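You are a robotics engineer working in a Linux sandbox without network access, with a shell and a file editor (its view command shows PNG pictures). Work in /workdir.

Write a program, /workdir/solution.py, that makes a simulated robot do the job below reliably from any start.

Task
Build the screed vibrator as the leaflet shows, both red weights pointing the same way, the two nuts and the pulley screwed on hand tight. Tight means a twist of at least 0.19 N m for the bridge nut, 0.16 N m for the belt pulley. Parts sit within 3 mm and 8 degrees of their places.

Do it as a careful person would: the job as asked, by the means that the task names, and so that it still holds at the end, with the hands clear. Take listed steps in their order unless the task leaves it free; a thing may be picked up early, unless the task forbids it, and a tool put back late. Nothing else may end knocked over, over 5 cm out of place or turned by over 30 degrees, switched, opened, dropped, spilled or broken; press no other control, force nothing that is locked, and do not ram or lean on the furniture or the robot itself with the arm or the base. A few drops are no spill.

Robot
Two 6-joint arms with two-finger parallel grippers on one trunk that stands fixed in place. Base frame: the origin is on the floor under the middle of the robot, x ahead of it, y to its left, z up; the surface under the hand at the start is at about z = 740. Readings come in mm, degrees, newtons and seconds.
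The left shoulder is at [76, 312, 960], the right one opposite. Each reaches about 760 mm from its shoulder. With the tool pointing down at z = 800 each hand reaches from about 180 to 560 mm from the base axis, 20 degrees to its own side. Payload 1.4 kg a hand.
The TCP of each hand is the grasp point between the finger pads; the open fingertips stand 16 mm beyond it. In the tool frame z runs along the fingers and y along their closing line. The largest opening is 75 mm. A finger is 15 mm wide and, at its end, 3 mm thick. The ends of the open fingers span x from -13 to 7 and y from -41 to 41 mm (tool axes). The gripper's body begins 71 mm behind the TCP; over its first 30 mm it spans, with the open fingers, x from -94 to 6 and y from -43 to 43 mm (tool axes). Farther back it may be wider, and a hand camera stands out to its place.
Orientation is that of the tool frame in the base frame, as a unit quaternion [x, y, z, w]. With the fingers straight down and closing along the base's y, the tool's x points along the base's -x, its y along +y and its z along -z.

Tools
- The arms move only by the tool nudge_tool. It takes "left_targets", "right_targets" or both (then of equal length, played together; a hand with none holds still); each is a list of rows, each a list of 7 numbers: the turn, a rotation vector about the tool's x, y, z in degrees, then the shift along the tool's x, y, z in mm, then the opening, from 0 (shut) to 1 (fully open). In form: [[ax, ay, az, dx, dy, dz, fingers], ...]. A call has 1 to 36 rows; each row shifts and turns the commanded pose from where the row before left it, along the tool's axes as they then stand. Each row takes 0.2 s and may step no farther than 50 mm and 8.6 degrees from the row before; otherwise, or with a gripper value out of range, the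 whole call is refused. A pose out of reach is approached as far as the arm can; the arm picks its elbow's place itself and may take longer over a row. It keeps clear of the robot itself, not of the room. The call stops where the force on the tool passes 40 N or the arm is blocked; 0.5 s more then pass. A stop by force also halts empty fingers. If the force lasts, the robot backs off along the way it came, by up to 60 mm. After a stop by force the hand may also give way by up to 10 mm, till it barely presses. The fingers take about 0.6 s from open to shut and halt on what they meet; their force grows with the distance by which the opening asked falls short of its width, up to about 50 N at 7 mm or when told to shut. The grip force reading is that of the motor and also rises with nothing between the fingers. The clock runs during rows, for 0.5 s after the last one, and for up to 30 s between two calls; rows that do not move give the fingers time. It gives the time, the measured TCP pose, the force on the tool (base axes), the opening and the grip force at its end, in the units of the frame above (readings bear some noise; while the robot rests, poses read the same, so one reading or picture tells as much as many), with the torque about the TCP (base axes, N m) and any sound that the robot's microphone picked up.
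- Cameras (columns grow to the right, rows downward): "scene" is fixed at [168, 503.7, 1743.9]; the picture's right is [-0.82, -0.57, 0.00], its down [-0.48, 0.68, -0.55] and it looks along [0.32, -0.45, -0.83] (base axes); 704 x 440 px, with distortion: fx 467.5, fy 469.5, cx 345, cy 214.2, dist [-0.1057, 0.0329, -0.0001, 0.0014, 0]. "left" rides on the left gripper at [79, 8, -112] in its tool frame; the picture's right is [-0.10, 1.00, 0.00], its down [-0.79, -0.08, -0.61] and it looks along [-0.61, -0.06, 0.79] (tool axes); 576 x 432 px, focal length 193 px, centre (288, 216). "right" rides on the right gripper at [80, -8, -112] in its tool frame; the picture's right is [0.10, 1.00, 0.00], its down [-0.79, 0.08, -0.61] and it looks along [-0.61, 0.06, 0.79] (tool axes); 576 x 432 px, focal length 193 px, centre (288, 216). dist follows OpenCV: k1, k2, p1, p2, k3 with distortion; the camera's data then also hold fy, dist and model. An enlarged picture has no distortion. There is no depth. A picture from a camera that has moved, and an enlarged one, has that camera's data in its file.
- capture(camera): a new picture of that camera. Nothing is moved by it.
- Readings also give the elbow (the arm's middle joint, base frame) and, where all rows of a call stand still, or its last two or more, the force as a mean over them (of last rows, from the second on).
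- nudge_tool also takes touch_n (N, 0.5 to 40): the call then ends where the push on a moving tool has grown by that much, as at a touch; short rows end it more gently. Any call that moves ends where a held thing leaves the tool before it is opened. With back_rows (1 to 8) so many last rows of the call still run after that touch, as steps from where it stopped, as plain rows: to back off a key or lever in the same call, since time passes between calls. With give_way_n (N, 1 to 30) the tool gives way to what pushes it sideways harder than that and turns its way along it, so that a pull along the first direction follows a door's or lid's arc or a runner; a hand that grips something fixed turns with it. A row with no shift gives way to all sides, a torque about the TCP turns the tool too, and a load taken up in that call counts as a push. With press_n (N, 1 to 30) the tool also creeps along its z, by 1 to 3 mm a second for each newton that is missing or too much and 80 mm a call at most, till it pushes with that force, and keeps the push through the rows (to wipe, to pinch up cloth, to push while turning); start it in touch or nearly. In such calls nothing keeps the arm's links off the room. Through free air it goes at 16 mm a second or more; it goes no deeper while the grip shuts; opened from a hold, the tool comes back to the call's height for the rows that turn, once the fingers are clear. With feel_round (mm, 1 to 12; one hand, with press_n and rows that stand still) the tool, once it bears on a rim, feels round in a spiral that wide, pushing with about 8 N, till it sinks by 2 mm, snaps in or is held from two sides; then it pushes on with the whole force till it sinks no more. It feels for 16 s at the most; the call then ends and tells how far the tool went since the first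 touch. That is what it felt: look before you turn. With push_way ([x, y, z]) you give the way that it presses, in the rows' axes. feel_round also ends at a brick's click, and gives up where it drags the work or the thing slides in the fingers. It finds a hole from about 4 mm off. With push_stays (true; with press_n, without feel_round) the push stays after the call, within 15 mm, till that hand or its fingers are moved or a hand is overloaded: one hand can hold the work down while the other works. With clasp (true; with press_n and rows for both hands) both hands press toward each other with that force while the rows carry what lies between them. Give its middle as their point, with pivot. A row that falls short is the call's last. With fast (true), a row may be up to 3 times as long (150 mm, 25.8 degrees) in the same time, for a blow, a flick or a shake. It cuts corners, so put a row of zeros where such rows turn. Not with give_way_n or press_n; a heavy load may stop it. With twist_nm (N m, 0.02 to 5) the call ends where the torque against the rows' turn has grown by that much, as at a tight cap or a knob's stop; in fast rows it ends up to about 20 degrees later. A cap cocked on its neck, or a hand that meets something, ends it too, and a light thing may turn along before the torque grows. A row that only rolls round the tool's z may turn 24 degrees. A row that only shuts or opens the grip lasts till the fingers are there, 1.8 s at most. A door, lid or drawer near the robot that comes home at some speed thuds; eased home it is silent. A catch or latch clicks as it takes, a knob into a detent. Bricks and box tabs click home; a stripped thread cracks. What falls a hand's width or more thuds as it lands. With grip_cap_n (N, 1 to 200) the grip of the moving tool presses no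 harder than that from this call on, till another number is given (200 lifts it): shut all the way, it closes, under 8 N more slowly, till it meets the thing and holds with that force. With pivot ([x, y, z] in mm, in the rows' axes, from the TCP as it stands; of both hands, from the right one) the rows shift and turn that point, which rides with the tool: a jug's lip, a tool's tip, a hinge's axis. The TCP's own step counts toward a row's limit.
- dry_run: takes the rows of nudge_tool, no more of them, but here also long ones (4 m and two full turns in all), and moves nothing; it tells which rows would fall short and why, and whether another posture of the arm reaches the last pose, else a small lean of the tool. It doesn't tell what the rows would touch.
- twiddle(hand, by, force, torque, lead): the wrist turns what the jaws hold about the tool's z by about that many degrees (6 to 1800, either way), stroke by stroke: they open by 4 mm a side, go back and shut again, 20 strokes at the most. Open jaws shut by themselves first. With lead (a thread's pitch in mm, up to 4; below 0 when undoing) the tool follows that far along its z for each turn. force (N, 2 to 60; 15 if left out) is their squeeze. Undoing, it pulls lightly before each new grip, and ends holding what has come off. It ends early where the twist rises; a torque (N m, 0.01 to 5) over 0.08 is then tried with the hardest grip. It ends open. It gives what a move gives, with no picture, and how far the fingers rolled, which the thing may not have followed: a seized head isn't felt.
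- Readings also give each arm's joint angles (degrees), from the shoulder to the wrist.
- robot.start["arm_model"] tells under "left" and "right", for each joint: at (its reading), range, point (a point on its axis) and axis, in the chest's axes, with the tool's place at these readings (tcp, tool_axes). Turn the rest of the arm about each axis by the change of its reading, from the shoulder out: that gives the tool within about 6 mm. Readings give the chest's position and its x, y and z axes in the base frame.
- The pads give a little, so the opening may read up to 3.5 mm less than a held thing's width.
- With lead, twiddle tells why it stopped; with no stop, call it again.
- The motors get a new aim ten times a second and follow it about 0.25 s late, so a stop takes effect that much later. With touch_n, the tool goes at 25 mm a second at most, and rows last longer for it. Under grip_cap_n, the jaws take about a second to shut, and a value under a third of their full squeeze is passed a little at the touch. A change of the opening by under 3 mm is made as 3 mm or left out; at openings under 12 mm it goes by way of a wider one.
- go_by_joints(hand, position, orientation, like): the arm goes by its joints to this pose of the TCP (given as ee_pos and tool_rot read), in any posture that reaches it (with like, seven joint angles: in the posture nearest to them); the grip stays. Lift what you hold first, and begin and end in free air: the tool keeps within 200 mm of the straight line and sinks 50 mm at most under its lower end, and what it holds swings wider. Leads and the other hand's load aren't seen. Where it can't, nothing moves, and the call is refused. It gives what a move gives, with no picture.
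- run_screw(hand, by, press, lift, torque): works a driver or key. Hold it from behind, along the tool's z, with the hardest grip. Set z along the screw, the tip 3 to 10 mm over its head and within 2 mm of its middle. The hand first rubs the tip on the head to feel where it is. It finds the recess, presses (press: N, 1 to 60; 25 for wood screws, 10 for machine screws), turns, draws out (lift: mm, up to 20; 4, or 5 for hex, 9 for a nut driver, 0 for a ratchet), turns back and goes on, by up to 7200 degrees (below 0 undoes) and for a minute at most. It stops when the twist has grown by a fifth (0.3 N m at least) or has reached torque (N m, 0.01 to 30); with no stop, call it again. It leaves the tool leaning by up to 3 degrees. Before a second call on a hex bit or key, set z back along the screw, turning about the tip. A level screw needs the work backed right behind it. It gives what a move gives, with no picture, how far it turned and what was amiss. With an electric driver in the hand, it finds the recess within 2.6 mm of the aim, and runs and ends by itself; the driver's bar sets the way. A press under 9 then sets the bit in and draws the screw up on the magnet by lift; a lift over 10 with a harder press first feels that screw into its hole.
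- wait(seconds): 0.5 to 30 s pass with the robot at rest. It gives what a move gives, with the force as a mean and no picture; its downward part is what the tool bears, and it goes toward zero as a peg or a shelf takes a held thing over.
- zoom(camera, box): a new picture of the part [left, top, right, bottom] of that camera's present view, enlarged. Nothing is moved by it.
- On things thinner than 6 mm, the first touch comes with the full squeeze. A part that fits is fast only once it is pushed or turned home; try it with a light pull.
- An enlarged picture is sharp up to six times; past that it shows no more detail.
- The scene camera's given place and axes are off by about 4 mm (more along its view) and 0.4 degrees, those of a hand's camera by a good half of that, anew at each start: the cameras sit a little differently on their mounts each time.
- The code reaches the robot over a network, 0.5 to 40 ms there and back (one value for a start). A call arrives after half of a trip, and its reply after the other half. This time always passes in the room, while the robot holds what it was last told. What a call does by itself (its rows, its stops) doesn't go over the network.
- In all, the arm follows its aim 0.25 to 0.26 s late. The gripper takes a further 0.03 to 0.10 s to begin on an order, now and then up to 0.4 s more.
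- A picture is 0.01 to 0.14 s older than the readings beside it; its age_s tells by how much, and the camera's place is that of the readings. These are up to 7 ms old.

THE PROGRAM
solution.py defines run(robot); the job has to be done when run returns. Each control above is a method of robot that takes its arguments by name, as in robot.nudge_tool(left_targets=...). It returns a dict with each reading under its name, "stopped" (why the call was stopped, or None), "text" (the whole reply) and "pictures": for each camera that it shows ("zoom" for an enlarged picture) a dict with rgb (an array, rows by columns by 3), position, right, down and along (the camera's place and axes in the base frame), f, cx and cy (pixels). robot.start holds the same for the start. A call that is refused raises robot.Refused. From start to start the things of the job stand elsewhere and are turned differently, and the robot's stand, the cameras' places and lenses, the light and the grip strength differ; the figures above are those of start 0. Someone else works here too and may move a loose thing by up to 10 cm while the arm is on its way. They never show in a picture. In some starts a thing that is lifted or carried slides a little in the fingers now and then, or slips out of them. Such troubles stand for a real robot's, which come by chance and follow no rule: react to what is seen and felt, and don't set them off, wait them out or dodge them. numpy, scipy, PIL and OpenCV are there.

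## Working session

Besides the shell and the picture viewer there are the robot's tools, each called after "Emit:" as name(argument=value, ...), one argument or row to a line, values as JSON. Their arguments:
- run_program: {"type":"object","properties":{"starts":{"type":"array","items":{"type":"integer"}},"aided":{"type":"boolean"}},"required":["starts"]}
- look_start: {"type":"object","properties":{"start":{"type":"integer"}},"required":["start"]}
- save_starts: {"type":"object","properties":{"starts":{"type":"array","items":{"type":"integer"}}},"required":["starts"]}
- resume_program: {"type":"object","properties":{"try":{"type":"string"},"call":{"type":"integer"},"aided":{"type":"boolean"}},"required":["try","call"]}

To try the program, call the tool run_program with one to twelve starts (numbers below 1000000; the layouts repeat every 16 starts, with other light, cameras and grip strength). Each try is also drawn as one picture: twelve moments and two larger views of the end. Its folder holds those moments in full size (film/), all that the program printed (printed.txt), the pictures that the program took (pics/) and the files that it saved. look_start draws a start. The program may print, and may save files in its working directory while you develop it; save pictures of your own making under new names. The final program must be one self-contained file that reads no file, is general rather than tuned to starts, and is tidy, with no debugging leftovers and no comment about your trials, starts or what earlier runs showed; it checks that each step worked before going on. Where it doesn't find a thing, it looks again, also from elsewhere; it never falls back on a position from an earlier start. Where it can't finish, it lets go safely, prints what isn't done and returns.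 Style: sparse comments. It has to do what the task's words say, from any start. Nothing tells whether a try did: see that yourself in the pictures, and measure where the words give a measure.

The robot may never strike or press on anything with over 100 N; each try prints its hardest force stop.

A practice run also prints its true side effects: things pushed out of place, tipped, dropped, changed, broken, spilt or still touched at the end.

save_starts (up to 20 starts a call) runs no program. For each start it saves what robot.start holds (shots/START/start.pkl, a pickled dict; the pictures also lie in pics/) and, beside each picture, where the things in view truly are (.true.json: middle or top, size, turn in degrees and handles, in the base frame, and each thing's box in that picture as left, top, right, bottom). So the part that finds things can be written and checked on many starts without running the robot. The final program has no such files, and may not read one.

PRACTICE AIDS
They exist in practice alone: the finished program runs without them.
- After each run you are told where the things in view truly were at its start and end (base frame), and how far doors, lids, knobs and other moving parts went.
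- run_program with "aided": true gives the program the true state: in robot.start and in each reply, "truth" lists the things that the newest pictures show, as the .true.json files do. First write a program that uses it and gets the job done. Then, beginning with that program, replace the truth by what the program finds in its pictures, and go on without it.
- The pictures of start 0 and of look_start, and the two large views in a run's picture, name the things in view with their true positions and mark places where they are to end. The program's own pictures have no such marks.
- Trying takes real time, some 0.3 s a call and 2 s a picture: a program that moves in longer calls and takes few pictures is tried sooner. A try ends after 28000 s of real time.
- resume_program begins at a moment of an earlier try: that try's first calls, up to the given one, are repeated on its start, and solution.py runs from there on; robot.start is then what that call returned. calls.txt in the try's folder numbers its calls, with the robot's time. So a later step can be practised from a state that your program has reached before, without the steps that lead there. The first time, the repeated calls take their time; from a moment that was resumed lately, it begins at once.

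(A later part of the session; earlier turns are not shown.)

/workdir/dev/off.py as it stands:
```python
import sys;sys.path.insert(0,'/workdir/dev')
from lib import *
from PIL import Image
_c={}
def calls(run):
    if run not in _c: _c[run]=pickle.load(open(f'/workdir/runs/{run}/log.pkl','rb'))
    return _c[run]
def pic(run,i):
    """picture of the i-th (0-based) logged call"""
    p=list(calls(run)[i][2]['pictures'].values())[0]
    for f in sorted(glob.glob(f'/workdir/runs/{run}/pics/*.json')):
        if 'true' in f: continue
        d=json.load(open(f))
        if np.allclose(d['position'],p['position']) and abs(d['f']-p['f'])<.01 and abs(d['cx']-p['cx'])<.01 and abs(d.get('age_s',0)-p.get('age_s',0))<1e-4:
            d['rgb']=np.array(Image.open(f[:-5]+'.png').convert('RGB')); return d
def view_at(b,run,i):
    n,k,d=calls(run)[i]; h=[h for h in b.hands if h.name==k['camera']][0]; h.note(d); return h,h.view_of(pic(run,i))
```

```bash
cd /workdir && cat src/d_hand.py && cat src/h_skills.py
```

```text
# ---------------------------------------------------------------- one arm

STIFFNESS = np.array([80, 80, 80, 10, 10, 10]) * 1000 * np.radians(1) ** 2    # N mm per square degree
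TWIST_STOP, SLIP_STOP = "torque", "left the tool"


class Hand:
    """An arm with its gripper and camera. Poses are true ones unless they are called readings."""

    def __init__(self, robot, name):
        self.robot, self.name, self.side = robot, name, SIDE[name]
        self.note(robot.start)
        self.command, self.jaws = self.reading, FULL_OPENING
        self.mount = inv(self.reading) @ View(robot.start["pictures"][name]).told
        self.eye, self.flange, self.offsets = self.mount, np.eye(4), np.zeros(6)
        self.fix = np.eye(4)      # what the last picture of the base adds to the model
        self.held = None
        self.parked, self.resting = False, True

    def note(self, reply):
        n = self.name
        if n + "_ee_pos" in reply:
            self.reading = frame(Rotation.from_quat(reply[n + "_tool_rot"]).as_matrix(), reply[n + "_ee_pos"])
            self.opening, self.angles = reply[n + "_opening"], reply[n + "_joint angles"]
            self.force, self.torque = np.array(reply[n + "_ft_force"]), np.array(reply[n + "_torque"])

    def model(self, joints):
        return forward(self.side, joints + self.offsets) @ self.flange

    def pose(self):
        return self.fix @ self.model(inverse(self.side, self.reading))

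    def joints_for(self, T):
        return inverse(self.side, inv(self.fix) @ T @ inv(self.flange)) - self.offsets

    def reading_for(self, T):
        return forward(self.side, self.joints_for(T))

    def margin(self, T):
        return joint_margin(self.side, self.joints_for(T))

    def rows(self, readings):
        """Rows at the controller's resolution; the command follows them."""
        rows = []
        for target in readings:
            D = inv(self.command) @ target
            turn, step = rotvec(D).round(2), D[:3, 3].round(1)
            self.command = self.command @ frame(rot(turn), step)
            rows.append([float(v) for v in (*turn, *step, self.jaws / FULL_OPENING)])
        return rows

    def play(self, readings, **options):
        """Commands these readings row by row; tells why the arm stopped early, if it did."""
        self.parked, self.resting = False, False
        readings = [reachable(self.side, T) for T in readings]
        path = [T for A, B in zip([self.command, *readings], readings) for T in between(A, B, 45, 8.3)]
        for i in range(0, len(path), 36):
            before = self.command
            try:
                reply = self.robot.nudge_tool(**{self.name + "_targets": self.rows(path[i:i + 36])}, **options)
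            except self.robot.Refused as refusal:
                self.command = before
                raise Trouble(f"a move was refused ({refusal})") from None
            self.note(reply)
            if "out of reach" in reply["text"]: log("REACH", [l[:200] for l in reply["text"].split("\n") if "out of reach" in l])  #DBG
            if stopped := reply["stopped"] or "out of reach" in reply["text"] and "out of reach":
                self.command = self.reading
                if "torque" not in stopped: log("stopped", self.name, stopped[:110])  #DBG
                if not any(cause in stopped for cause in (TWIST_STOP, SLIP_STOP)):
                    self.rebase()
                if self.held and SLIP_STOP in stopped:
                    raise Trouble(f"the {self.held.kind.name} slipped out")
                return stopped
        return ""

    def rebase(self):
        """Makes the present pose the command, which is not known once rows have fallen short."""
        with suppress(self.robot.Refused):
            self.note(self.robot.go_by_joints(hand=self.name, position=self.reading[:3, 3].tolist(), like=list(self.angles),
                                              orientation=Rotation.from_matrix(self.reading[:3, :3]).as_quat().tolist()))

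    def rest(self):
        """Waits till the soft arm has stopped swinging."""
        for _ in range(6):
            if self.resting:
                break
            before = self.reading
            self.note(self.robot.wait(seconds=0.5))
            change = inv(before) @ self.reading
            self.resting = norm(change[:3, 3]) < 0.5 and norm(rotvec(change)) < 0.15
            if not self.resting: log("swinging", norm(change[:3, 3]), norm(rotvec(change)))  #DBG

    def drive(self, postures, **options):
        return self.play([forward(self.side, q) for q in postures], **options)

    def jacobian(self, q, point):
        """How a point of the tool moves per degree of each joint."""
        return np.array([apply(self.fix @ self.model(q + e), point) - apply(self.fix @ self.model(q - e), point)
                         for e in np.eye(6) / 2]).T

    def leaning(self, q, point, force):
        """The joints' command with which, standing at q, a point of the tool pushes with this force."""
        return q + self.jacobian(q, point).T @ force / STIFFNESS

    def blend(self, postures, rows=4):
        """Drives through postures, coming over to them from the present command in so many rows."""
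        gap = inverse(self.side, self.command) - postures[0]
        return self.drive([q + gap * max(0, 1 - i / rows) for i, q in enumerate(postures, 1)])

    def push(self, point, force):
        return self.blend([self.leaning(inverse(self.side, self.reading), point, force)] * 6)

    def stir(self, T, point, force, aside, twist=0.0, rows=4):
        """Pushes from a pose, turning about the point and circling with a side force that swells and fades."""
        postures = []
        for share in np.r_[0, 0, np.linspace(0, 1, 28), 1]:
            q = self.joints_for(about(apply(T, point), rz(twist * share)) @ T)
            c, s = cos_sin(1200 * share)
            postures.append(self.leaning(q, point, force + aside * np.sin(np.pi * share) * rz(q[0]) @ (c, s / 2, 0)))
        return self.blend(postures, rows)

    def slide(self, move, step=12.0):
        """Moves by a displacement given in the room's axes, keeping the command's lead."""
        here = self.pose()
        lead = self.reading @ inv(self.command)
        return self.play([inv(lead) @ self.reading_for(T) for T in eased(here, move @ here, step, 6)])

    def lift(self, height):
        """Rises by that much, making up for the sag under a load."""
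        self.settle(shift(z=height) @ self.pose(), 7, 3, 8)

    def load(self):
        """The weight that explains how far the tool hangs under its command."""
        J = self.jacobian(inverse(self.side, self.reading), PAD)[2]
        return float(np.clip(J @ self.lead() / (J @ (J / STIFFNESS)), 0, 6))

    def lower(self, point, way, most, force):
        """Moves a point of the tool along a way till it is held back with about this force, or has gone that far."""
        J = self.jacobian(inverse(self.side, self.reading), point).T @ way
        lag = force * J @ (J / STIFFNESS) + 1.5
        start, sent, gone = apply(self.pose(), point), 0.0, 0.0
        while gone < most and sent - gone < lag:
            step = min(10, lag + 2.5 - max(0, sent - gone))
            if self.slide(shift(*(step * way)), 3.5):
                break
            sent, gone = sent + step, (apply(self.pose(), point) - start) @ way
        return gone

    def turn(self, centre, angle, rise=0.0, step=8.0, down=0.0, aside=0.0, **options):
        """Turns about the upright through the centre, pushing down and along the jaws' closing line."""
        n = int(np.ceil(abs(angle) / step))
        poses = [shift(z=rise * i / n) @ about(centre, rz(angle * i / n)) @ self.pose() for i in [*range(1, n + 1), n]]
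        return self.drive([self.leaning(self.joints_for(T), PAD, aside * T[:3, 1] - down * UP) for T in poses], **options)

    def pull(self, point, move, down):
        """Draws a point of the tool along while it bears down."""
        self.push(point, -down * UP)
        poses, force = between(self.pose(), shift(*move) @ self.pose(), 5, 5), down * (0.4 * move / norm(move) - UP)
        return self.blend([self.leaning(self.joints_for(T), point, force) for T in poses + poses[-1:]])

    def heading(self):
        return bearing_of(self.pose()[:, 1]) - 90

    def error(self, goal, point=(0, 0, 0)):
        """How far a point of the tool and the tool's axes are from where the goal has them."""
        self.rest()
        here = self.pose()
        return apply(goal, point) - apply(here, point), rotvec(goal @ inv(here))

    def lead(self):
        return inverse(self.side, self.command) - inverse(self.side, self.reading)

    def swoop(self, joints, rise):
        """Comes down to a command always by the same path, which makes the joints' lag repeat."""
        end, aside = forward(self.side, joints), rz(joints[0])[:, 1] * 0.35
        path = [shift(*(rise * (h * UP + max(0, 2 * h - 1) * aside))) @ end for h in (1, 0.8, 0.58, 0.39, 0.24, 0.13, 0.05, 0)]
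        return self.play(between(self.command, path[0], 10, 4) + path)

    def settle(self, goal, within=1.0, tries=5, step=12.0):
        for _ in range(tries):
            miss, turn = self.error(goal)
            if norm(miss) < within and norm(turn) < within:
                return True
            if self.slide(goal @ inv(self.pose()), step):
                return False
        return norm(self.error(goal)[0]) < 2 * within

    def swing(self, waypoints):
        """Goes through joint waypoints."""
        path, q = [], inverse(self.side, self.command)
        for target in waypoints:
            for n in range(1, 400):
                leg = [forward(self.side, q + (target - q) * i / n) for i in range(n + 1)]
                steps = [inv(A) @ B for A, B in zip(leg, leg[1:])]
                if all(norm(D[:3, 3]) < 36 and np.trace(D[:3, :3]) > 1 + 2 * cos_sin(7.5)[0] for D in steps):
                    break
            path, q = path + leg[1:], target
        return self.play(path + path[-1:] * 2)

    def set_jaws(self, width):
        self.jaws = float(np.clip(width, 0, FULL_OPENING))
        self.play([self.command] * 2)

    def grips(self, kind):
        return abs(self.opening - kind.width + 1) < 4

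    def view_of(self, picture):
        view = View(picture)
        view.hand, view.joints = self, inverse(self.side, view.told @ inv(self.mount))
        view.blockers = [(gripper_hulls(self.opening), inv(self.eye))]
        if self.held:
            view.blockers.append((self.held.kind.shape, inv(self.eye) @ self.held.in_hand))
        return view

    def zoom(self, left, top, width):
        width = int(np.clip(width, 96, 576)) // 4 * 4
        left, top = int(np.clip(left, 0, 576 - width)), int(np.clip(top, 0, 432 - width * 3 // 4))
        self.rest()
        reply = self.robot.zoom(camera=self.name, box=[left, top, left + width, top + width * 3 // 4])
        return self.view_of(reply["pictures"]["zoom"])

    def look(self, point, radius):
        """A picture enlarged around a ball in the room."""
        self.rest()
        X = apply(inv(self.pose() @ self.eye), point)
        u, v = (288, 216) + 193.4 * X[:2] / max(X[2], 20)
        width = np.clip(2.7 * 193.4 * radius * norm(X) / max(X[2], 20) ** 2, 96, 576)
        return self.zoom(u - width / 2, v - width * 3 / 8, width)

    def camera(self, view):
        return self.fix @ self.model(view.joints) @ self.eye

    def find_fingers(self):
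        """Places the camera relative to the fingertips."""
        view, start = self.zoom(180, 135, 216), inv(self.mount)
        view.blockers = []
        nudges = [np.zeros(3), *(3.5 * s * axis for axis in np.eye(3) for s in (-1, 1))]
        fit = max((view.refine(finger_edges(self.opening), start @ shift(*d), (0.1, 0.1, 0.1, 4, 4, 4),
                               (8, 6, 4, 3, 2, 1.5, 1, 1), prior=start) for d in nudges), key=lambda f: f.quality)
        log("fingers", self.name, fit.quality, (self.mount @ fit.pose)[:3, 3])  #DBG
        keep("fingers", view, finger_edges(self.opening), fit.pose)  #DBG
        if fit.quality > 0.5:
            self.eye = inv(fit.pose)
        return fit.quality > 0.5


# ---------------------------------------------------------------- taking and moving parts

def twin_near(kind, pose, like):
    """Of the poses in which a thing looks the same, the one turned most like another."""
    turn = bearing_of((inv(pose) @ like)[:, 0])
    return pose @ spin(turn - wrap(turn, kind.period) if kind.period else turn)


class Handler:
    """Takes parts, sets them down and drags them."""

    def __init__(self, bench, survey):
        self.bench, self.survey = bench, survey

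    def sight(self, hand, part, radius):
        """The pose of a loose part in a fresh picture, or None."""
        kind = part.kind
        view = hand.look(part.middle(), max(kind.radius, kind.height / 2) + radius + 5)
        camera, others = hand.camera(view), self.bench.screens(view, [part])
        turns = (0,) if not kind.period else range(0, kind.period, 6) if radius > 20 else (-8, -4, 0, 4, 8)
        lifts = (-12, -6, 0, 6, 12) if radius > 20 else (-5, 0, 5) if radius > 8 else (0,)
        fit = view.locate(kind, inv(camera) @ part.pose, radius, (0.7, 0.7, 6, 9, 9, 6), turns, lifts,
                          max(0.6, kind.radius / 60, radius / 45), others)
        log("sight", kind.name, radius, fit.quality, fit.seen, (camera @ fit.pose)[:3, 3] - part.pose[:3, 3])  #DBG
        keep("sight", view, kind.shape, fit.pose, others)  #DBG
        if fit.quality < kind.sure - 0.1 * (radius < 8) or fit.seen < 0.35:
            return None
        return twin_near(kind, camera @ fit.pose if part.perched else upright(camera @ fit.pose), part.pose)

    def approach(self, hand, part, grip, jaws):
        """Hovers over a part and brings its pose, its neighbours' and the hand's up to date."""
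        bench = self.bench
        hand.fix, hand.jaws = np.eye(4), jaws
        rise = max(hover_over(part.kind), bench.height_to_clear(part.pose))
        bench.travel(hand, hand.joints_for(shift(z=rise) @ part.pose @ grip))
        oriented = norm(part.middle() - bench.base.middle()) < 170 and bench.orient(hand, 0.1 if part.perched else 0.5)
        seen = self.sight(hand, part, 13)
        if seen is None:
            seen = self.sight(hand, part, 40)
        if seen is None or any(norm((p.pose - seen)[:3, 3]) < 15 for p in bench.parts if p is not part and p.state == "loose"):
            part.state = "lost"
            raise Trouble(f"the {part.kind.name} is not where it was")
        error = (part.pose - seen)[:3, 3]
        error = shift(*error) if not oriented and norm(error) < 15 else shift(z=0 if part.perched else error[2])
        hand.fix, part.pose = error @ hand.fix, error @ seen
        cloud = apply(part.pose @ grip, gripper_cloud(jaws))
        for other in bench.parts:
            if other is not part and other.state == "loose" and Obstacles(other.boxes(), 0).clearance(cloud) < 14:
                if (seen := self.sight(hand, other, 13)) is not None:
                    other.pose = shift(z=(other.pose - seen)[2, 3]) @ seen

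    def close_in(self, hand, part, grip, low):
        hand.settle(shift(z=hover_over(part.kind)) @ part.pose @ grip, 2.5, 3)
        hand.settle(shift(z=low) @ part.pose @ grip, 1.5, 3)
        seen = self.sight(hand, part, 6)
        if seen is None:
            raise Trouble(f"the {part.kind.name} is not where it was")
        error = shift(*(part.pose - seen)[:3, 3])
        hand.fix, part.pose = error @ hand.fix, error @ seen
        hand.settle(shift(z=low) @ part.pose @ grip, 1.3)

    def take(self, part, plan):
        hand, kind, bench = plan.hand, part.kind, self.bench
        self.approach(hand, part, plan.grip, min(kind.width + 2 * plan.gap, FULL_OPENING))
        if Planner(bench, part, 1.5).rate(hand, part.pose @ plan.grip, hand.jaws, (0, 14, hover_over(kind))) is None:
            raise Trouble(f"there is no room to take the {kind.name}")
        self.close_in(hand, part, plan.grip, np.clip(kind.height - kind.tip + 7, 15, 25))
        goal = part.pose @ plan.grip
        hand.settle(shift(z=3) @ goal, 2.5, 2, 6)
        hand.settle(goal, 1.0, 4)
        log("grip error", *hand.error(goal, PAD))  #DBG
        miss = hand.error(goal, PAD)[0]
        if norm(miss[:2]) > 3.5 or not -3.2 < miss[2] < 8:
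            raise Trouble(f"the fingers did not get around the {kind.name}")
        part.grip, part.in_hand = plan.grip, inv(hand.pose()) @ part.pose
        part.in_hand[1, 3] = inv(plan.grip)[1, 3]
        hand.set_jaws(0)
        hand.held, part.state, part.perched = part, "held", False
        hand.lift(max(28, bench.height_to_clear(part.pose)))
        self.inspect(hand)

    def inspect(self, hand):
        """Measures how the held part sits in the fingers; tells how far its origin had shifted."""
        part, kind = hand.held, hand.held.kind
        view = hand.look(apply(hand.pose() @ part.in_hand, (*kind.middle, kind.height / 2)), max(kind.radius, kind.height / 2) + 9)
        if not hand.grips(kind):
            raise Trouble(f"the {kind.name} is not in the fingers")
        view.blockers.pop()
        shape, into, others = [*kind.shape, *kind.flanks], inv(hand.eye), self.bench.screens(view)
        fit = view.refine(shape, into @ part.in_hand, (3,) * 6, (9, 7, 5, 4, 3, 2, 1.5, 1, 1), others)
        if fit.quality < kind.sure + 0.1:
            poses, cell = [into @ about(PAD, ry(pivot)) @ part.in_hand for pivot in range(-36, 37, 4)], max(0.5, kind.bulk / 65)
            wider = view.find(shape, poses, disc(22 * cell, cell) @ into[:3, [0, 2, 1]].T, cell, (3,) * 6, others, 5)
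            fit = max(fit, wider, key=lambda f: f.quality - 0.004 * norm(rotvec(part.grip @ hand.eye @ f.pose)[:2]))
        moved = inv(part.in_hand) @ hand.eye @ fit.pose
        keep("held", view, shape, fit.pose, others)  #DBG
        log("held", kind.name, fit.quality, fit.seen, moved[:3, 3], rotvec(moved), hand.opening)  #DBG
        if fit.quality < 0.45:
            raise Trouble(f"the {kind.name} sits askew in the fingers")
        part.in_hand = hand.eye @ fit.pose
        return norm(moved[:3, 3])

    def let_go(self, hand, state):
        part, bench = hand.held, self.bench
        hand.push(part.in_hand[:3, 3], -0.5 * UP)
        obstacles, width = bench.obstacles(), part.kind.width
        gap = next((gap for gap in (10, 7) if obstacles.clearance(apply(hand.pose(), gripper_cloud(width + 2 * gap))) > 2.5), RELEASE_GAP)
        part.pose, part.state, hand.held = hand.pose() @ part.in_hand, state, None
        hand.set_jaws(width + 2 * gap)

    def put_down(self, hand, goal):
        part, bench = hand.held, self.bench
        hand.fix, planned = np.eye(4), part.in_hand
        bench.travel(hand, hand.joints_for(shift(z=45) @ goal @ inv(part.in_hand)))
        with suppress(Trouble):
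            self.inspect(hand)
        if Planner(bench, part, 2.5).placing(hand, inv(part.in_hand), [goal], (0, 18)) is None:
            part.in_hand = planned
        hand.settle(shift(z=18) @ goal @ inv(part.in_hand), 1.5, 4)
        hand.lower(part.in_hand[:3, 3], -UP, 45, 1.5)
        self.let_go(hand, "loose")
        if part.kind is LYING_SHAFT and lean_of(goal) > 45:
            part.kind, part.pose = SHAFT, part.pose @ LAID_DOWN
        part.pose = bench.grounded(upright(part.pose))
        log("put down", part.kind.name, part.pose[:3, 3], bearing_of(part.pose[:, 0]))  #DBG
        hand.slide(shift(z=hover_over(part.kind) + 10), 8)

    def drag(self, part, plan):
        hand, move = plan.hand, plan.goal @ inv(part.pose)
        self.approach(hand, part, plan.grip, 0)
        self.close_in(hand, part, plan.grip, 10)
        tip = lowest_tip(hand.pose()[:3, :3])
        hand.lower(tip, -UP, 20, 1)
        hand.pull(tip, move[:3, 3], 7)
        hand.push(tip, 0 * UP)
        part.pose = shift(*(apply(hand.pose(), tip) - apply(part.pose @ plan.grip, tip))[:2]) @ part.pose
        part.pose, part.perched = self.bench.grounded(upright(part.pose)), False
        hand.slide(shift(z=45), 8)
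        if (seen := self.sight(hand, part, 40)) is not None:
            part.pose = self.bench.grounded(seen)

    def choose(self, name, finishes_of, slack):
        """The part to move next and how, or None."""
        bench = self.bench
        loose = [part for part in bench.parts if part.kind.name == name and part.state == "loose"]
        planners = [Planner(bench, part, slack) for part in [part for part in loose if part.perched] or loose]
        finishes = {p: p.standing() if p.kind is LYING_SHAFT else finishes_of(p) for p in planners}
        if not any(finishes.values()):
            return None
        ways = (lambda p: p.from_pose(p.part.pose, finishes[p]),
                lambda p: (starts := p.starts(p.part.pose)) and finishes[p] and p.detour(starts, finishes[p]),
                lambda p: name != "shaft" and p.dragging())
        for way in ways:
            if options := [(p.part, plan) for p in planners if (plan := way(p))]:
                return max(options, key=lambda option: option[1].score)
        wanted = planners[0].part
        for part in sorted(bench.parts, key=lambda part: norm(part.middle() - wanted.middle())):
            if part.state == "loose" and part is not wanted and part.kind is not BLOCK and norm(part.middle() - wanted.middle()) < 140:
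                if plan := Planner(bench, part, slack).clearing(wanted.middle()):
                    return part, plan
        if wanted.kind is LYING_SHAFT and (plan := planners[0].dragging()):
            return wanted, plan
        return None

    def fetch(self, name, finishes_of):
        """Takes a part in a grip with which it can be fitted, moving it or others first if need be."""
        for _ in range(8):
            choice = self.choose(name, finishes_of, 0) or self.choose(name, finishes_of, 1.5)
            if choice is None:
                raise Trouble(f"no hand can bring the {name} to its place")
            part, plan = choice
            log("plan", part.kind.name, part.middle()[:2], plan.hand.name, plan.action, plan.score, "gap", plan.gap, "tilt", 180 - lean_of(plan.grip), "to", plan.goal[:2, 3], plan.stroke)  #DBG
            if plan.action == "drag":
                self.drag(part, plan)
                continue
            self.take(part, plan)
            if plan.action == "fit":
                return plan
            self.put_down(plan.hand, plan.goal)
        raise Trouble(f"the {name} could not be brought within reach")

    def free_hands(self):
        """After trouble: sets down what is still held and lifts the hands clear."""
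        bench = self.bench
        for hand in bench.hands:
            if hand.parked:
                continue
            bench.failures.append((hand, hand.pose()))
            part = hand.held
            if part and not hand.grips(part.kind):
                part.pose, part.state, hand.held = bench.grounded(upright(hand.pose() @ part.in_hand)), "lost", None
            hand.push(PAD, 0 * UP)
            if not hand.held:
                hand.set_jaws(hand.opening + 2 * RELEASE_GAP)
            tips = apply(hand.pose(), PAD)
            hand.lift(max(bench.level + 70 - tips[2], bench.height_to_clear(shift(*tips)) + 15))
            if hand.held:
                self.set_aside(hand)

    def set_aside(self, hand):
        part = hand.held
        for in_hand in (part.in_hand, inv(part.grip)):
            if plan := Planner(self.bench, part, 1.5).aside([Plan(0, hand, inv(in_hand))]):
                part.in_hand = in_hand
                return self.put_down(hand, plan.goal)
        raise Trouble(f"there is no place to put the {part.kind.name} down")
```

```bash
cd /workdir && ls runs/056_start107/k | awk -F_ '$1>=378 && $1<=552' | tr '\n' ' '; ls runs/056_start107/pics | sed -n '1,5p'; ls runs/056_start107/film; cat dev/t26.py; cat dev/dbg.py
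```

```text
0378_orient.jpg 0383_orient.jpg 0384_shaft.jpg 0385_gauge.jpg 0390_sight.jpg 0401_sight.jpg 0426_held.jpg 0437_around.jpg 0437_blob.jpg 0440_sight.jpg 0450_sight.jpg 0464_held.jpg 0467_held.jpg 0482_sight.jpg 0492_sight.jpg 0511_held.jpg 0514_orient.jpg 0515_held.jpg 0516_shaft.jpg 0519_orient.jpg 0523_orient.jpg 0524_held.jpg 0535_orient.jpg 0540_orient.jpg 0541_shaft.jpg 0542_gauge.jpg 0545_orient.jpg 0546_gauge.jpg 0550_orient.jpg 000_left.json
000_left.png
000_right.json
000_right.png
000_scene.json
00_0s.png
01_56s.png
02_135s.png
03_216s.png
04_342s.png
05_652s.png
06_808s.png
07_1107s.png
08_1376s.png
09_1710s.png
10_2335s.png
11_2546s.png
from off import *
import sys
d=f'../runs/{sys.argv[1]}'; b=restore(None,f'{d}/c{sys.argv[2]}.pkl'); C=pickle.load(open(f'{d}/log.pkl','rb'))
for i in range(int(sys.argv[3]),int(sys.argv[4])):
    n,k,r=C[i]
    if n!='nudge_tool': continue
    h=b.hands[0] if 'left_targets' in k else b.hands[1]; h.note(r); h.fix=np.eye(4)
    print(i+1,h.name[0],len(k[h.name+'_targets']),h.pose()[:3,3],'tilt',round(180-lean_of(h.pose())),h.opening,h.force,extra(r)[1:3])

# ======== development only ========
import pickle, os, time, glob, json
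np.set_printoptions(precision=2,suppress=True,linewidth=170)
def draw(view,shape,T,im=None,scale=1.5,others=(),col=None):
    if im is None: im=cv2.resize(view.rgb,None,fx=scale,fy=scale,interpolation=cv2.INTER_CUBIC)
    P,D,_=view.edges(shape,T,others)
    if len(P):
        X=apply(T,P); uv=view.pixels(X); n=(view.pixels(X+.2*D@T[:3,:3].T)-uv)[:,::-1]*(1,-1); n/=np.linalg.norm(n,axis=1)[:,None]+1e-9
        d,w=view.match(uv,n,1.)
        for p,q in zip((uv+.5)*scale-.5,w): cv2.circle(im,tuple(np.round(p*16).astype(int)),14,col or ((0,255,0) if q>.3 else (255,0,255)),-1,cv2.LINE_AA,4)
    return im
T0=time.time(); CALLS=[]; KEPT=[0]
QUIET=set()
def log(*a):
    if a[0] in QUIET: return
    print(f'[{len(CALLS)}]',*[(round(x,2) if isinstance(x,float) else x) for x in a],flush=True)
def keep(name,view,shape,T,others=()):
    KEPT[0]+=1
    os.makedirs('k',exist_ok=True)
    cv2.imwrite(f'k/{len(CALLS):04d}_{name}.jpg',draw(view,shape,T,others=others)[...,::-1],[1,88])
class Rec:
    def __init__(s,robot):
        s.r=robot; s.start=robot.start; s.Refused=robot.Refused; s.truth=robot.start.get('truth')
    def __getattr__(s,n):
        f=getattr(s.r,n)
        def g(**k):
            t=time.time(); r=f(**k)
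            d={a:b for a,b in r.items() if a!='pictures'}; d['pictures']={a:{c:x for c,x in b.items() if c!='rgb'} for a,b in r.get('pictures',{}).items()}
            d['real']=time.time()-t; CALLS.append((n,k,d))
            if r.get('truth'): s.truth=r['truth']
            return r
        return g
def savelog(): pickle.dump(CALLS,open('log.pkl','wb'))
def extra(r): return [l for l in r['text'].split('\n') if not l.startswith(('left_','right_','chest','clock')) and 'joints allow' not in l]
KINDS={'sealed bearing':BEARING,'vibrator shaft':SHAFT,'eccentric weight':WEIGHT,'brass spacer':SPACER,'bearing bridge':BRIDGE,'bridge nut':NUT,'belt pulley':PULLEY,'shaft block':BLOCK}
def from_truth(t):
    k=KINDS[t['name']]
    return Part(k,frame(rz(t['yaw']+(30 if k is NUT else 0)),(*t['centre'][:2],740))@shift(*np.negative(k.middle)))
def seed(b,truth):
    b.parts=[from_truth(t) for t in truth if t['name'] in KINDS]
    if not any(p.kind is BLOCK for p in b.parts): b.parts.append(Part(BLOCK,b.base.pose@shift(80,200)))
def dump(b,name):
    st=dict(ground=b.ground,base=b.base.pose,level=b.level,clutter=b.clutter,parts=[('lying' if p.kind is LYING_SHAFT else p.kind.name,p.pose,p.state,p.in_hand) for p in b.parts],
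      sightings=[(h.name,*r) for h,*r in b.sightings],
      hands=[{**{k:v for k,v in h.__dict__.items() if k not in('robot','held','reply')},'held':b.parts.index(h.held) if h.held else None} for h in b.hands])
    pickle.dump(st,open(f'{name}.pkl','wb')); print(name,len(CALLS),end='; ',flush=True)
def restore(robot,path):
    st=pickle.load(open(path,'rb')); b=Bench.__new__(Bench); b.robot=robot; K={k.name:k for k in KINDS.values()}; K['lying']=LYING_SHAFT
    b.base=Part(BASE,st['base'],'fixture'); b.level=st['level']; b.clutter=st['clutter']
    b.parts=[Part(K[n],p,s,None if i is None else inv(i),i) for n,p,s,i in st['parts']]; b.hands=[]
    for d in st['hands']:
        h=Hand.__new__(Hand); h.__dict__.update(d); h.robot=robot; h.resting=False; h.held=None if d['held'] is None else b.parts[d['held']]; b.hands.append(h)
    b.ground=st.get('ground'); b.failures=[]; b.landmarks=[]
    H={h.name:h for h in b.hands}; b.sightings=[(H[n],*r[:2]) for n,*r in st['sightings']]
    return b
def tr(robot,name,near=(520,50)):
    c=[t for t in robot.truth or [] if t['name']==name]
    if not c: return None
    t=min(c,key=lambda t:norm(np.array(t['centre'])[:2]-near)); return [*t['centre'],t.get('tilt'),t['yaw']]

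def keep_mask(name,view,colours,bench,tried):
    im=view.rgb.copy(); w=colours.wood; im[~w]=(im[~w]*.7+np.array((0,30,70))).astype(np.uint8)
    im=cv2.resize(im,None,fx=1.5,fy=1.5)
    for shape,T in bench.screens(view): draw(view,shape,T,im)
    for uv in tried: cv2.drawMarker(im,tuple((uv*1.5).astype(int)),(255,0,0))
    os.makedirs('k',exist_ok=True); cv2.imwrite(f'k/{len(CALLS):04d}_{name}.jpg',im[...,::-1],[1,85])
def keep_map(sv,name='map'):
    im=np.zeros((*sv.seen.shape,3),np.uint8); im[sv.seen]=(90,90,90); im[sv.bare]=(70,130,170); b=sv.bench
    P=sv.grid.reshape(-1,3)+(b.level+5)*UP
    for boxes,col in ((b.clutter,(0,0,255)),([x for p in [b.base,*b.parts] for x in p.boxes()],(0,255,0))):
        for bx in boxes: im[(Obstacles([bx],0).gaps(P)[0]<0).reshape(sv.seen.shape)]=col
    os.makedirs('k',exist_ok=True); cv2.imwrite(f'k/{name}.png',cv2.resize(im.transpose(1,0,2)[::-1,::-1],None,fx=2,fy=2,interpolation=0))
LOGF=[None]
def log(*a):
    if a[0] in QUIET: return
    line=' '.join([f'[{len(CALLS)} {time.time()-T0:.0f}s]',*[str(round(x,2) if isinstance(x,float) else x) for x in a]])
    if LOGF[0]: LOGF[0].write(line+'\n'); LOGF[0].flush()
    else: print(line,flush=True)
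def checkpoint(A):
    n=len(A.done); b=A.bench
    if b.robot is None: return
    pickle.dump([b.parts.index(s.part) if s.part else None for s in A.stages],open(f'c{n}.stages','wb'))
    dump(b,f'c{n}'); savelog(); log('DONE',n,A.done[-1].name if n else 'survey')
def resume(robot,path,n):
    b=restore(robot,f'{path}/c{n}.pkl'); A=Assembly(b)
    for s,i in zip(A.stages,pickle.load(open(f'{path}/c{n}.stages','rb'))): s.part=None if i is None else b.parts[i]
    A.done=A.stages[:n]; b.landmarks=[s.part for s in A.done if s.kind is BRIDGE]; return A
```

```bash
cd /workdir && K=runs/056_start107/k; python3 mont.py v/m.png 3 0.55 $K/0384_shaft.jpg $K/0385_gauge.jpg $K/0516_shaft.jpg $K/0523_orient.jpg $K/0524_held.jpg $K/0535_orient.jpg $K/0540_orient.jpg $K/0541_shaft.jpg $K/0542_gauge.jpg; python3 build.py lib; cd dev; python3 t26.py 056_start107 4 520 548 | cut -c1-250; grep -n "\[38[45] " ../runs/056_start107/log.txt; cat ../src/b_shapes.py | sed -n '150,311p'
```

```text
525 l 5 [481.57 142.72 877.45] tilt 25 47.7 [ 0.5 -0.3 -2.5] []
526 l 5 [482.46 141.64 868.23] tilt 25 47.7 [0.8 1.2 0.1] []
527 l 5 [482.94 142.14 859.22] tilt 25 47.7 [ 0.6  0.5 -2.5] []
528 l 5 [483.73 142.05 850.41] tilt 25 47.7 [-1.1  0.2 -3.1] []
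529 l 5 [483.5  142.26 841.14] tilt 25 47.7 [ 0.5 -0.5 -2.6] []
530 l 5 [484.28 142.06 832.43] tilt 25 47.7 [ 1.1  0.  -1.8] []
531 l 5 [485.18 142.56 829.81] tilt 25 47.7 [ 0.7 -0.5  1.9] []
532 l 3 [485.48 142.17 829.39] tilt 25 47.7 [-3.1  0.3  2.3] []
533 l 6 [484.96 143.35 828.76] tilt 25 47.7 [-3.9  1.5  2.9] []
536 l 6 [485.47 143.94 829.46] tilt 25 47.7 [-2.6  0.6 -0.9] []
537 l 2 [485.48 144.23 829.55] tilt 25 67.8 [-3.   1.4 -0.1] []
538 l 10 [484.22 145.79 882.56] tilt 24 67.8 [-0.7  0.  -0.4] []
543 l 3 [484.54 145.78 885.74] tilt 24 67.8 [-0.2 -0.8 -1.9] []
547 l 4 [484.34 146.37 890.07] tilt 24 67.8 [-6.   1.4 -0.8] []
153:[384 619s] shaft 0.6 0.64 [0.   0.   0.02] [-2.67 -2.19  0.  ] top [-3.63  4.43] yaw 35.71
154:[385 620s] gauge spacer 0.71 0.75 [-0.97  0.08  2.33] [-0.   -0.34 -0.  ]
155:[385 620s] PRINT c4 385
156:[385 620s] DONE 4 spacer
157:[385 620s] plan weight [ 531.03 -116.34] right move 57.73 gap 7.0 tilt 15.0 to [294.4  -16.42] 0.0
158:[385 620s] route 175 None 3.44 load 0
    return box(radius, radius, z0, z1, radius, at)


@dataclass(eq=False)
class Kind:
    name: str
    shape: list
    boxes: list
    height: float
    period: int = 0          # turn that maps it onto itself; 0 if round
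    width: float = 0.0       # between the fingers
    tip: float = 3.0         # height of the fingertips on it
    grip_at: tuple = (0, 0)
    grip_turns: tuple = ()   # headings of the hand, in its axes; any if empty
    tilts: tuple = (-16, -8, 8, 15, 22, 29, 36, 42, 48)
    middle: tuple = (0, 0)
    sure: float = 0.62       # quality of a fit that identifies it
    flanks: tuple = ()       # further edges, which help when it is seen from the side

    def __post_init__(self):
        self.surface = np.vstack([body.surface for body in self.shape])
        self.radius = np.hypot(*(self.surface[:, :2] - self.middle).T).max()
        self.bulk = np.linalg.norm(self.surface - (*self.middle, self.height / 2), axis=1).max()


POST_Y, STUD_TOP, BRIDGE_LEVEL, SEAT_FLOOR = 72.0, 118.7, 89.8, 18.8
SHAFT_LEVEL, SHAFT_TOP = 19.0, 121.0
POSTS = [(0, -POST_Y), (0, POST_Y)]


def base_shape():
    shape = [Solid(rounded(50, 100, 8.6), 0, 11.7, edges="tb", step=4),
             Solid(26.9, 11.7, 24.7, bore=20.35, edges="tbi", step=3),
             Solid(20.35, 11.7, SEAT_FLOOR, bore=10.9, edges="ti", step=3)]
    shape += [Solid(12.1, 11.7, 12.7, at=at, edges="t", step=3) for at in product((-35, 35), (-82, 82))]
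    for at in POSTS:
        shape += [Solid(12.9, 17.7, BRIDGE_LEVEL, at=at, edges="ts", step=3),
                  Solid(15.9, 11.7, 12.7, at=at, edges="b", step=4),
                  Solid(7.9, BRIDGE_LEVEL, STUD_TOP - 1.5, at=at, edges="bs", step=2),
                  Solid(6.4, STUD_TOP - 1.5, STUD_TOP, at=at, edges="t", step=2)]
    return shape


def bridge_shape():
    corner = arc(12, 0, 90, 4) + (4, 4)
    arm = np.vstack([corner, [(-54, 16), (-54, -16)], corner[::-1] * (1, -1)])
    shape = [Solid(26.87, 0, 14, bore=12.85, edges="ti", step=2),
             *(Solid(arm * s, 0, 14, bore=8.47, at=(POST_Y * s, 0), edges="ti", step=2) for s in (-1, 1))]
    for body, other in permutations(shape, 2):
        outside = other.outer.depth(*(body.points[:, :2] - other.at).T) < 0
        body.points, body.ways = body.points[outside], body.ways[outside]
    return shape


WEIGHT_OUTLINE = np.vstack([[(24, -11.8)], arc(18.07, 30, 150, 7), [(-24, -11.8)], arc(52, 242.5, 297.5, 9)])
SIXTHS = tuple(range(0, 360, 60))

BASE = Kind("base", base_shape(),
            [box(50, 100, 0, 13, 8), drum(27, 0, 24.7), *(drum(7, 0, 22, at) for at in product((-35, 35), (-82, 82))),
             *(drum(13, 0, BRIDGE_LEVEL, at) for at in POSTS), *(drum(8, 0, STUD_TOP, at) for at in POSTS)], 11.7, 180)
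BEARING = Kind("bearing",
               [Solid(20, 0, 11.15, bore=8.7, edges="t", step=2), Solid(18.86, 11.15, 12, bore=9.3, edges="t", step=2),
                Solid(16.75, 11.9, 12, bore=12.03, edges="ti"), Solid(11.5, 11.15, 12, bore=9.28, edges="i")],
               [drum(20, 0, 12)], 12, width=40, tip=5, flanks=(Solid(20, 0.85, 11.15, edges="bs", step=2),))
SHAFT = Kind("shaft",
             [Solid(8.35, 0, 12, edges=""), Solid(15, 12, 17.2, edges="t"), Solid(14.3, 17.2, 17.9, edges=""),
              Solid(hexagon(19.1), 17.9, 69.1, edges="tbs"), Solid(8.35, 69.1, 89.8, edges="tbs"),
              Solid(5.9, 90.8, 100.5, edges="s"), Solid(4.42, 100.5, 102, edges="t")],
             [drum(15, 0, 18), drum(11, 0, 69), drum(8.5, 0, 102)], 102, 60, width=19.1, tip=52, grip_turns=SIXTHS,
             tilts=(8, 15, 22, 29, 36, 44, 52, 60), sure=0.55)
LAID_DOWN = frame(ry(95), (0, 0, 11.5)) @ shift(z=-58)
LYING_SHAFT = Kind("shaft",
                   [Moved(body, LAID_DOWN) for body in
                    (Solid(8.35, 0.8, 12, edges="bs"), Solid(15, 12, 17.2, edges="tbs"), Solid(10.7, 17.9, 69.1, edges="s"),
                     Solid(8.35, 69.1, 89.8, edges="ts"), Solid(5.9, 90.8, 101, edges="ts"))],
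                   [(LAID_DOWN @ T, half, radius) for T, half, radius in SHAFT.boxes], 30, 360,
                   width=20.5, grip_turns=(0, 180), tilts=(-32, -26, 8, 22, 36, 42), middle=(-7, 0), sure=0.58)
WEIGHT = Kind("weight", [Solid(WEIGHT_OUTLINE, 0, 18, bore=hexagon(19.67))],
              [box(24, 21, 0, 18, 4, (0, -31)), drum(18.1, 0, 18)], 18, 360,
              width=48, tip=4, grip_at=(0, -24), grip_turns=(90, 270), middle=(0, -17))
SPACER = Kind("spacer", [Solid(16, 0.56, 12.35, bore=11.6, edges="tb"), Solid(15.37, 12.35, 13, bore=12.15, edges="ti")],
              [drum(16, 0, 13)], 13, width=32)
BRIDGE = Kind("bridge", bridge_shape(), [box(88, 16, 0, 14, 12), drum(27, 0, 14)], 14, 180,
              width=53.8, grip_turns=tuple(a + b for a in (0, 180) for b in (0, -12, 12, -24, 24)))
NUT = Kind("nut", [Solid(hexagon(24), 0, 13, bore=8.23, edges="ti", step=1)], [drum(13.5, 0, 13)], 13, 60,
           width=24, tip=4, grip_turns=SIXTHS, sure=0.76, flanks=(Solid(hexagon(24), 0, 13, edges="bs"),))
PULLEY = Kind("pulley",
              [Solid(28, 0.4, 4.4, edges="tbs"), Solid(18, 4.4, 15.4, edges=""), Solid(28, 15.4, 19.4, bore=22, edges="bs"),
               Solid(27.5, 19.4, 20, bore=22, edges="ti"), Solid(22, 16, 17, edges=""), Solid(11, 17, 20, bore=6.34, edges="ti")],
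              [drum(28, 0, 20)], 20, width=56, tip=2)
BLOCK = Kind("block", [Solid(rounded(40, 40, 4.3), 0, 30, bore=9, edges="tbi", step=2.5)], [box(40, 40, 0, 30)], 30, 90)
PARTS_LIST = {"bearing": 2, "shaft": 1, "weight": 2, "spacer": 1, "bridge": 1, "nut": 2, "pulley": 1}


# ---------------------------------------------------------------- the gripper

FULL_OPENING = 75.0
FINGER_LEVELS = (15.0, -13.0, -37.0, -47.0, -63.0)
FINGER_BACK = (-7.5, -40.0, -68.0, -94.0, -94.0)
FINGER_THICKNESS = (3.0, 7.6, 17.5, 24.0, 34.0)
FINGER_FRONT = 6.2
PAD = np.array([-1.0, 0.0, 9.0])
TIP_CORNERS = np.array(list(product((5.9, -7.4), (-2.8, 2.8), [14.8])))


def finger_edges(opening):
    corners = np.array([(5.8, 17.2, -36), (5.8, 7.56, -12.7), (5.9, 2.7, 14.6), (5.9, 0, 14.6), (-7.4, 0, 14.6), (-38.1, 0, -29)])
    return [Wire((corners + (0, opening / 2 + 0.1, 0)) * (1, s, 1)) for s in (-1, 1)]


def gripper_hulls(opening):
    sections = [np.array(list(product((back - 1, FINGER_FRONT + 0.5), (opening / 2, opening / 2 + thick + 1), [z + 0.3])))
                for z, back, thick in zip(FINGER_LEVELS, FINGER_BACK, FINGER_THICKNESS)]
    hulls = [Hull(np.vstack([sections[i], sections[j]]) * (1, s, 1)) for i, j in ((0, 1), (1, 4)) for s in (-1, 1)]
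    return hulls + [Hull(list(product((-94, 10), (-46, 46), (-62, -104)))), Hull(list(product((-76, -10), (-32, 32), (-104, -240))))]


def shell(xs, ys, zs, step):
    axes = [np.linspace(a, b, int(abs(b - a) / step) + 2) for a, b in (xs, ys, zs)]
    grid = np.array(list(product(*axes)))
    return grid[((grid == grid.min(0)) | (grid == grid.max(0))).any(1)]


def finger_cloud():
    slices = []
    for z in (15, 11, 7, 2, -4, -11, -19, -28, -37, -47, -55):
        back, thick = (np.interp(-z, np.negative(FINGER_LEVELS), v) for v in (FINGER_BACK, FINGER_THICKNESS))
        slices.append(np.c_[np.unique(shell((back, FINGER_FRONT), (0, thick), (0, 0), 7 if z > 0 else 12)[:, :2], axis=0)])
        slices[-1] = np.c_[slices[-1], np.full(len(slices[-1]), z)]
    return np.vstack(slices)


FINGER_CLOUD = finger_cloud()
BODY_CLOUD = np.vstack([shell((-94, 8), (-43, 43), (-64, -101), 13), shell((-76, -12), (-32, 32), (-110, -250), 33),
                        shell((0, 70), (-8, 8), (-118, -134), 17), shell((72, 100), (-22, 22), (-106, -138), 15)])
ABOVE_TIPS = np.r_[np.tile(FINGER_CLOUD[:, 2] < -10, 2), np.ones(len(BODY_CLOUD), bool)]


def gripper_cloud(opening):
    finger = FINGER_CLOUD + (0, opening / 2, 0)
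    return np.vstack([finger, finger * (1, -1, 1), BODY_CLOUD])


class Obstacles:
    def __init__(self, boxes, floor):
        poses, halves, radii = zip(*boxes)
        self.into, self.floor = np.array([inv(T) for T in poses]), floor
        self.half, self.radius = np.array(halves, float)[:, None], np.array(radii, float)[:, None]

    def gaps(self, points, pick=slice(None)):
        into, radius = self.into[pick], self.radius[pick]
        d = abs(points @ into[:, :3, :3].transpose(0, 2, 1) + into[:, None, :3, 3]) - self.half[pick]
        x, y = d[..., 0] + radius, d[..., 1] + radius
        flat = np.hypot(np.maximum(x, 0), np.maximum(y, 0)) + np.minimum(np.maximum(x, y), 0) - radius
        return np.hypot(np.maximum(flat, 0), np.maximum(d[..., 2], 0)) + np.minimum(np.maximum(flat, d[..., 2]), 0)

    def clearance(self, points, enough=40.0):
        middle = (points.min(0) + points.max(0)) / 2
        near = self.gaps(middle[None])[:, 0] < np.linalg.norm(points - middle, axis=1).max() + enough
        return float(self.gaps(points, near).min(initial=enough))
```

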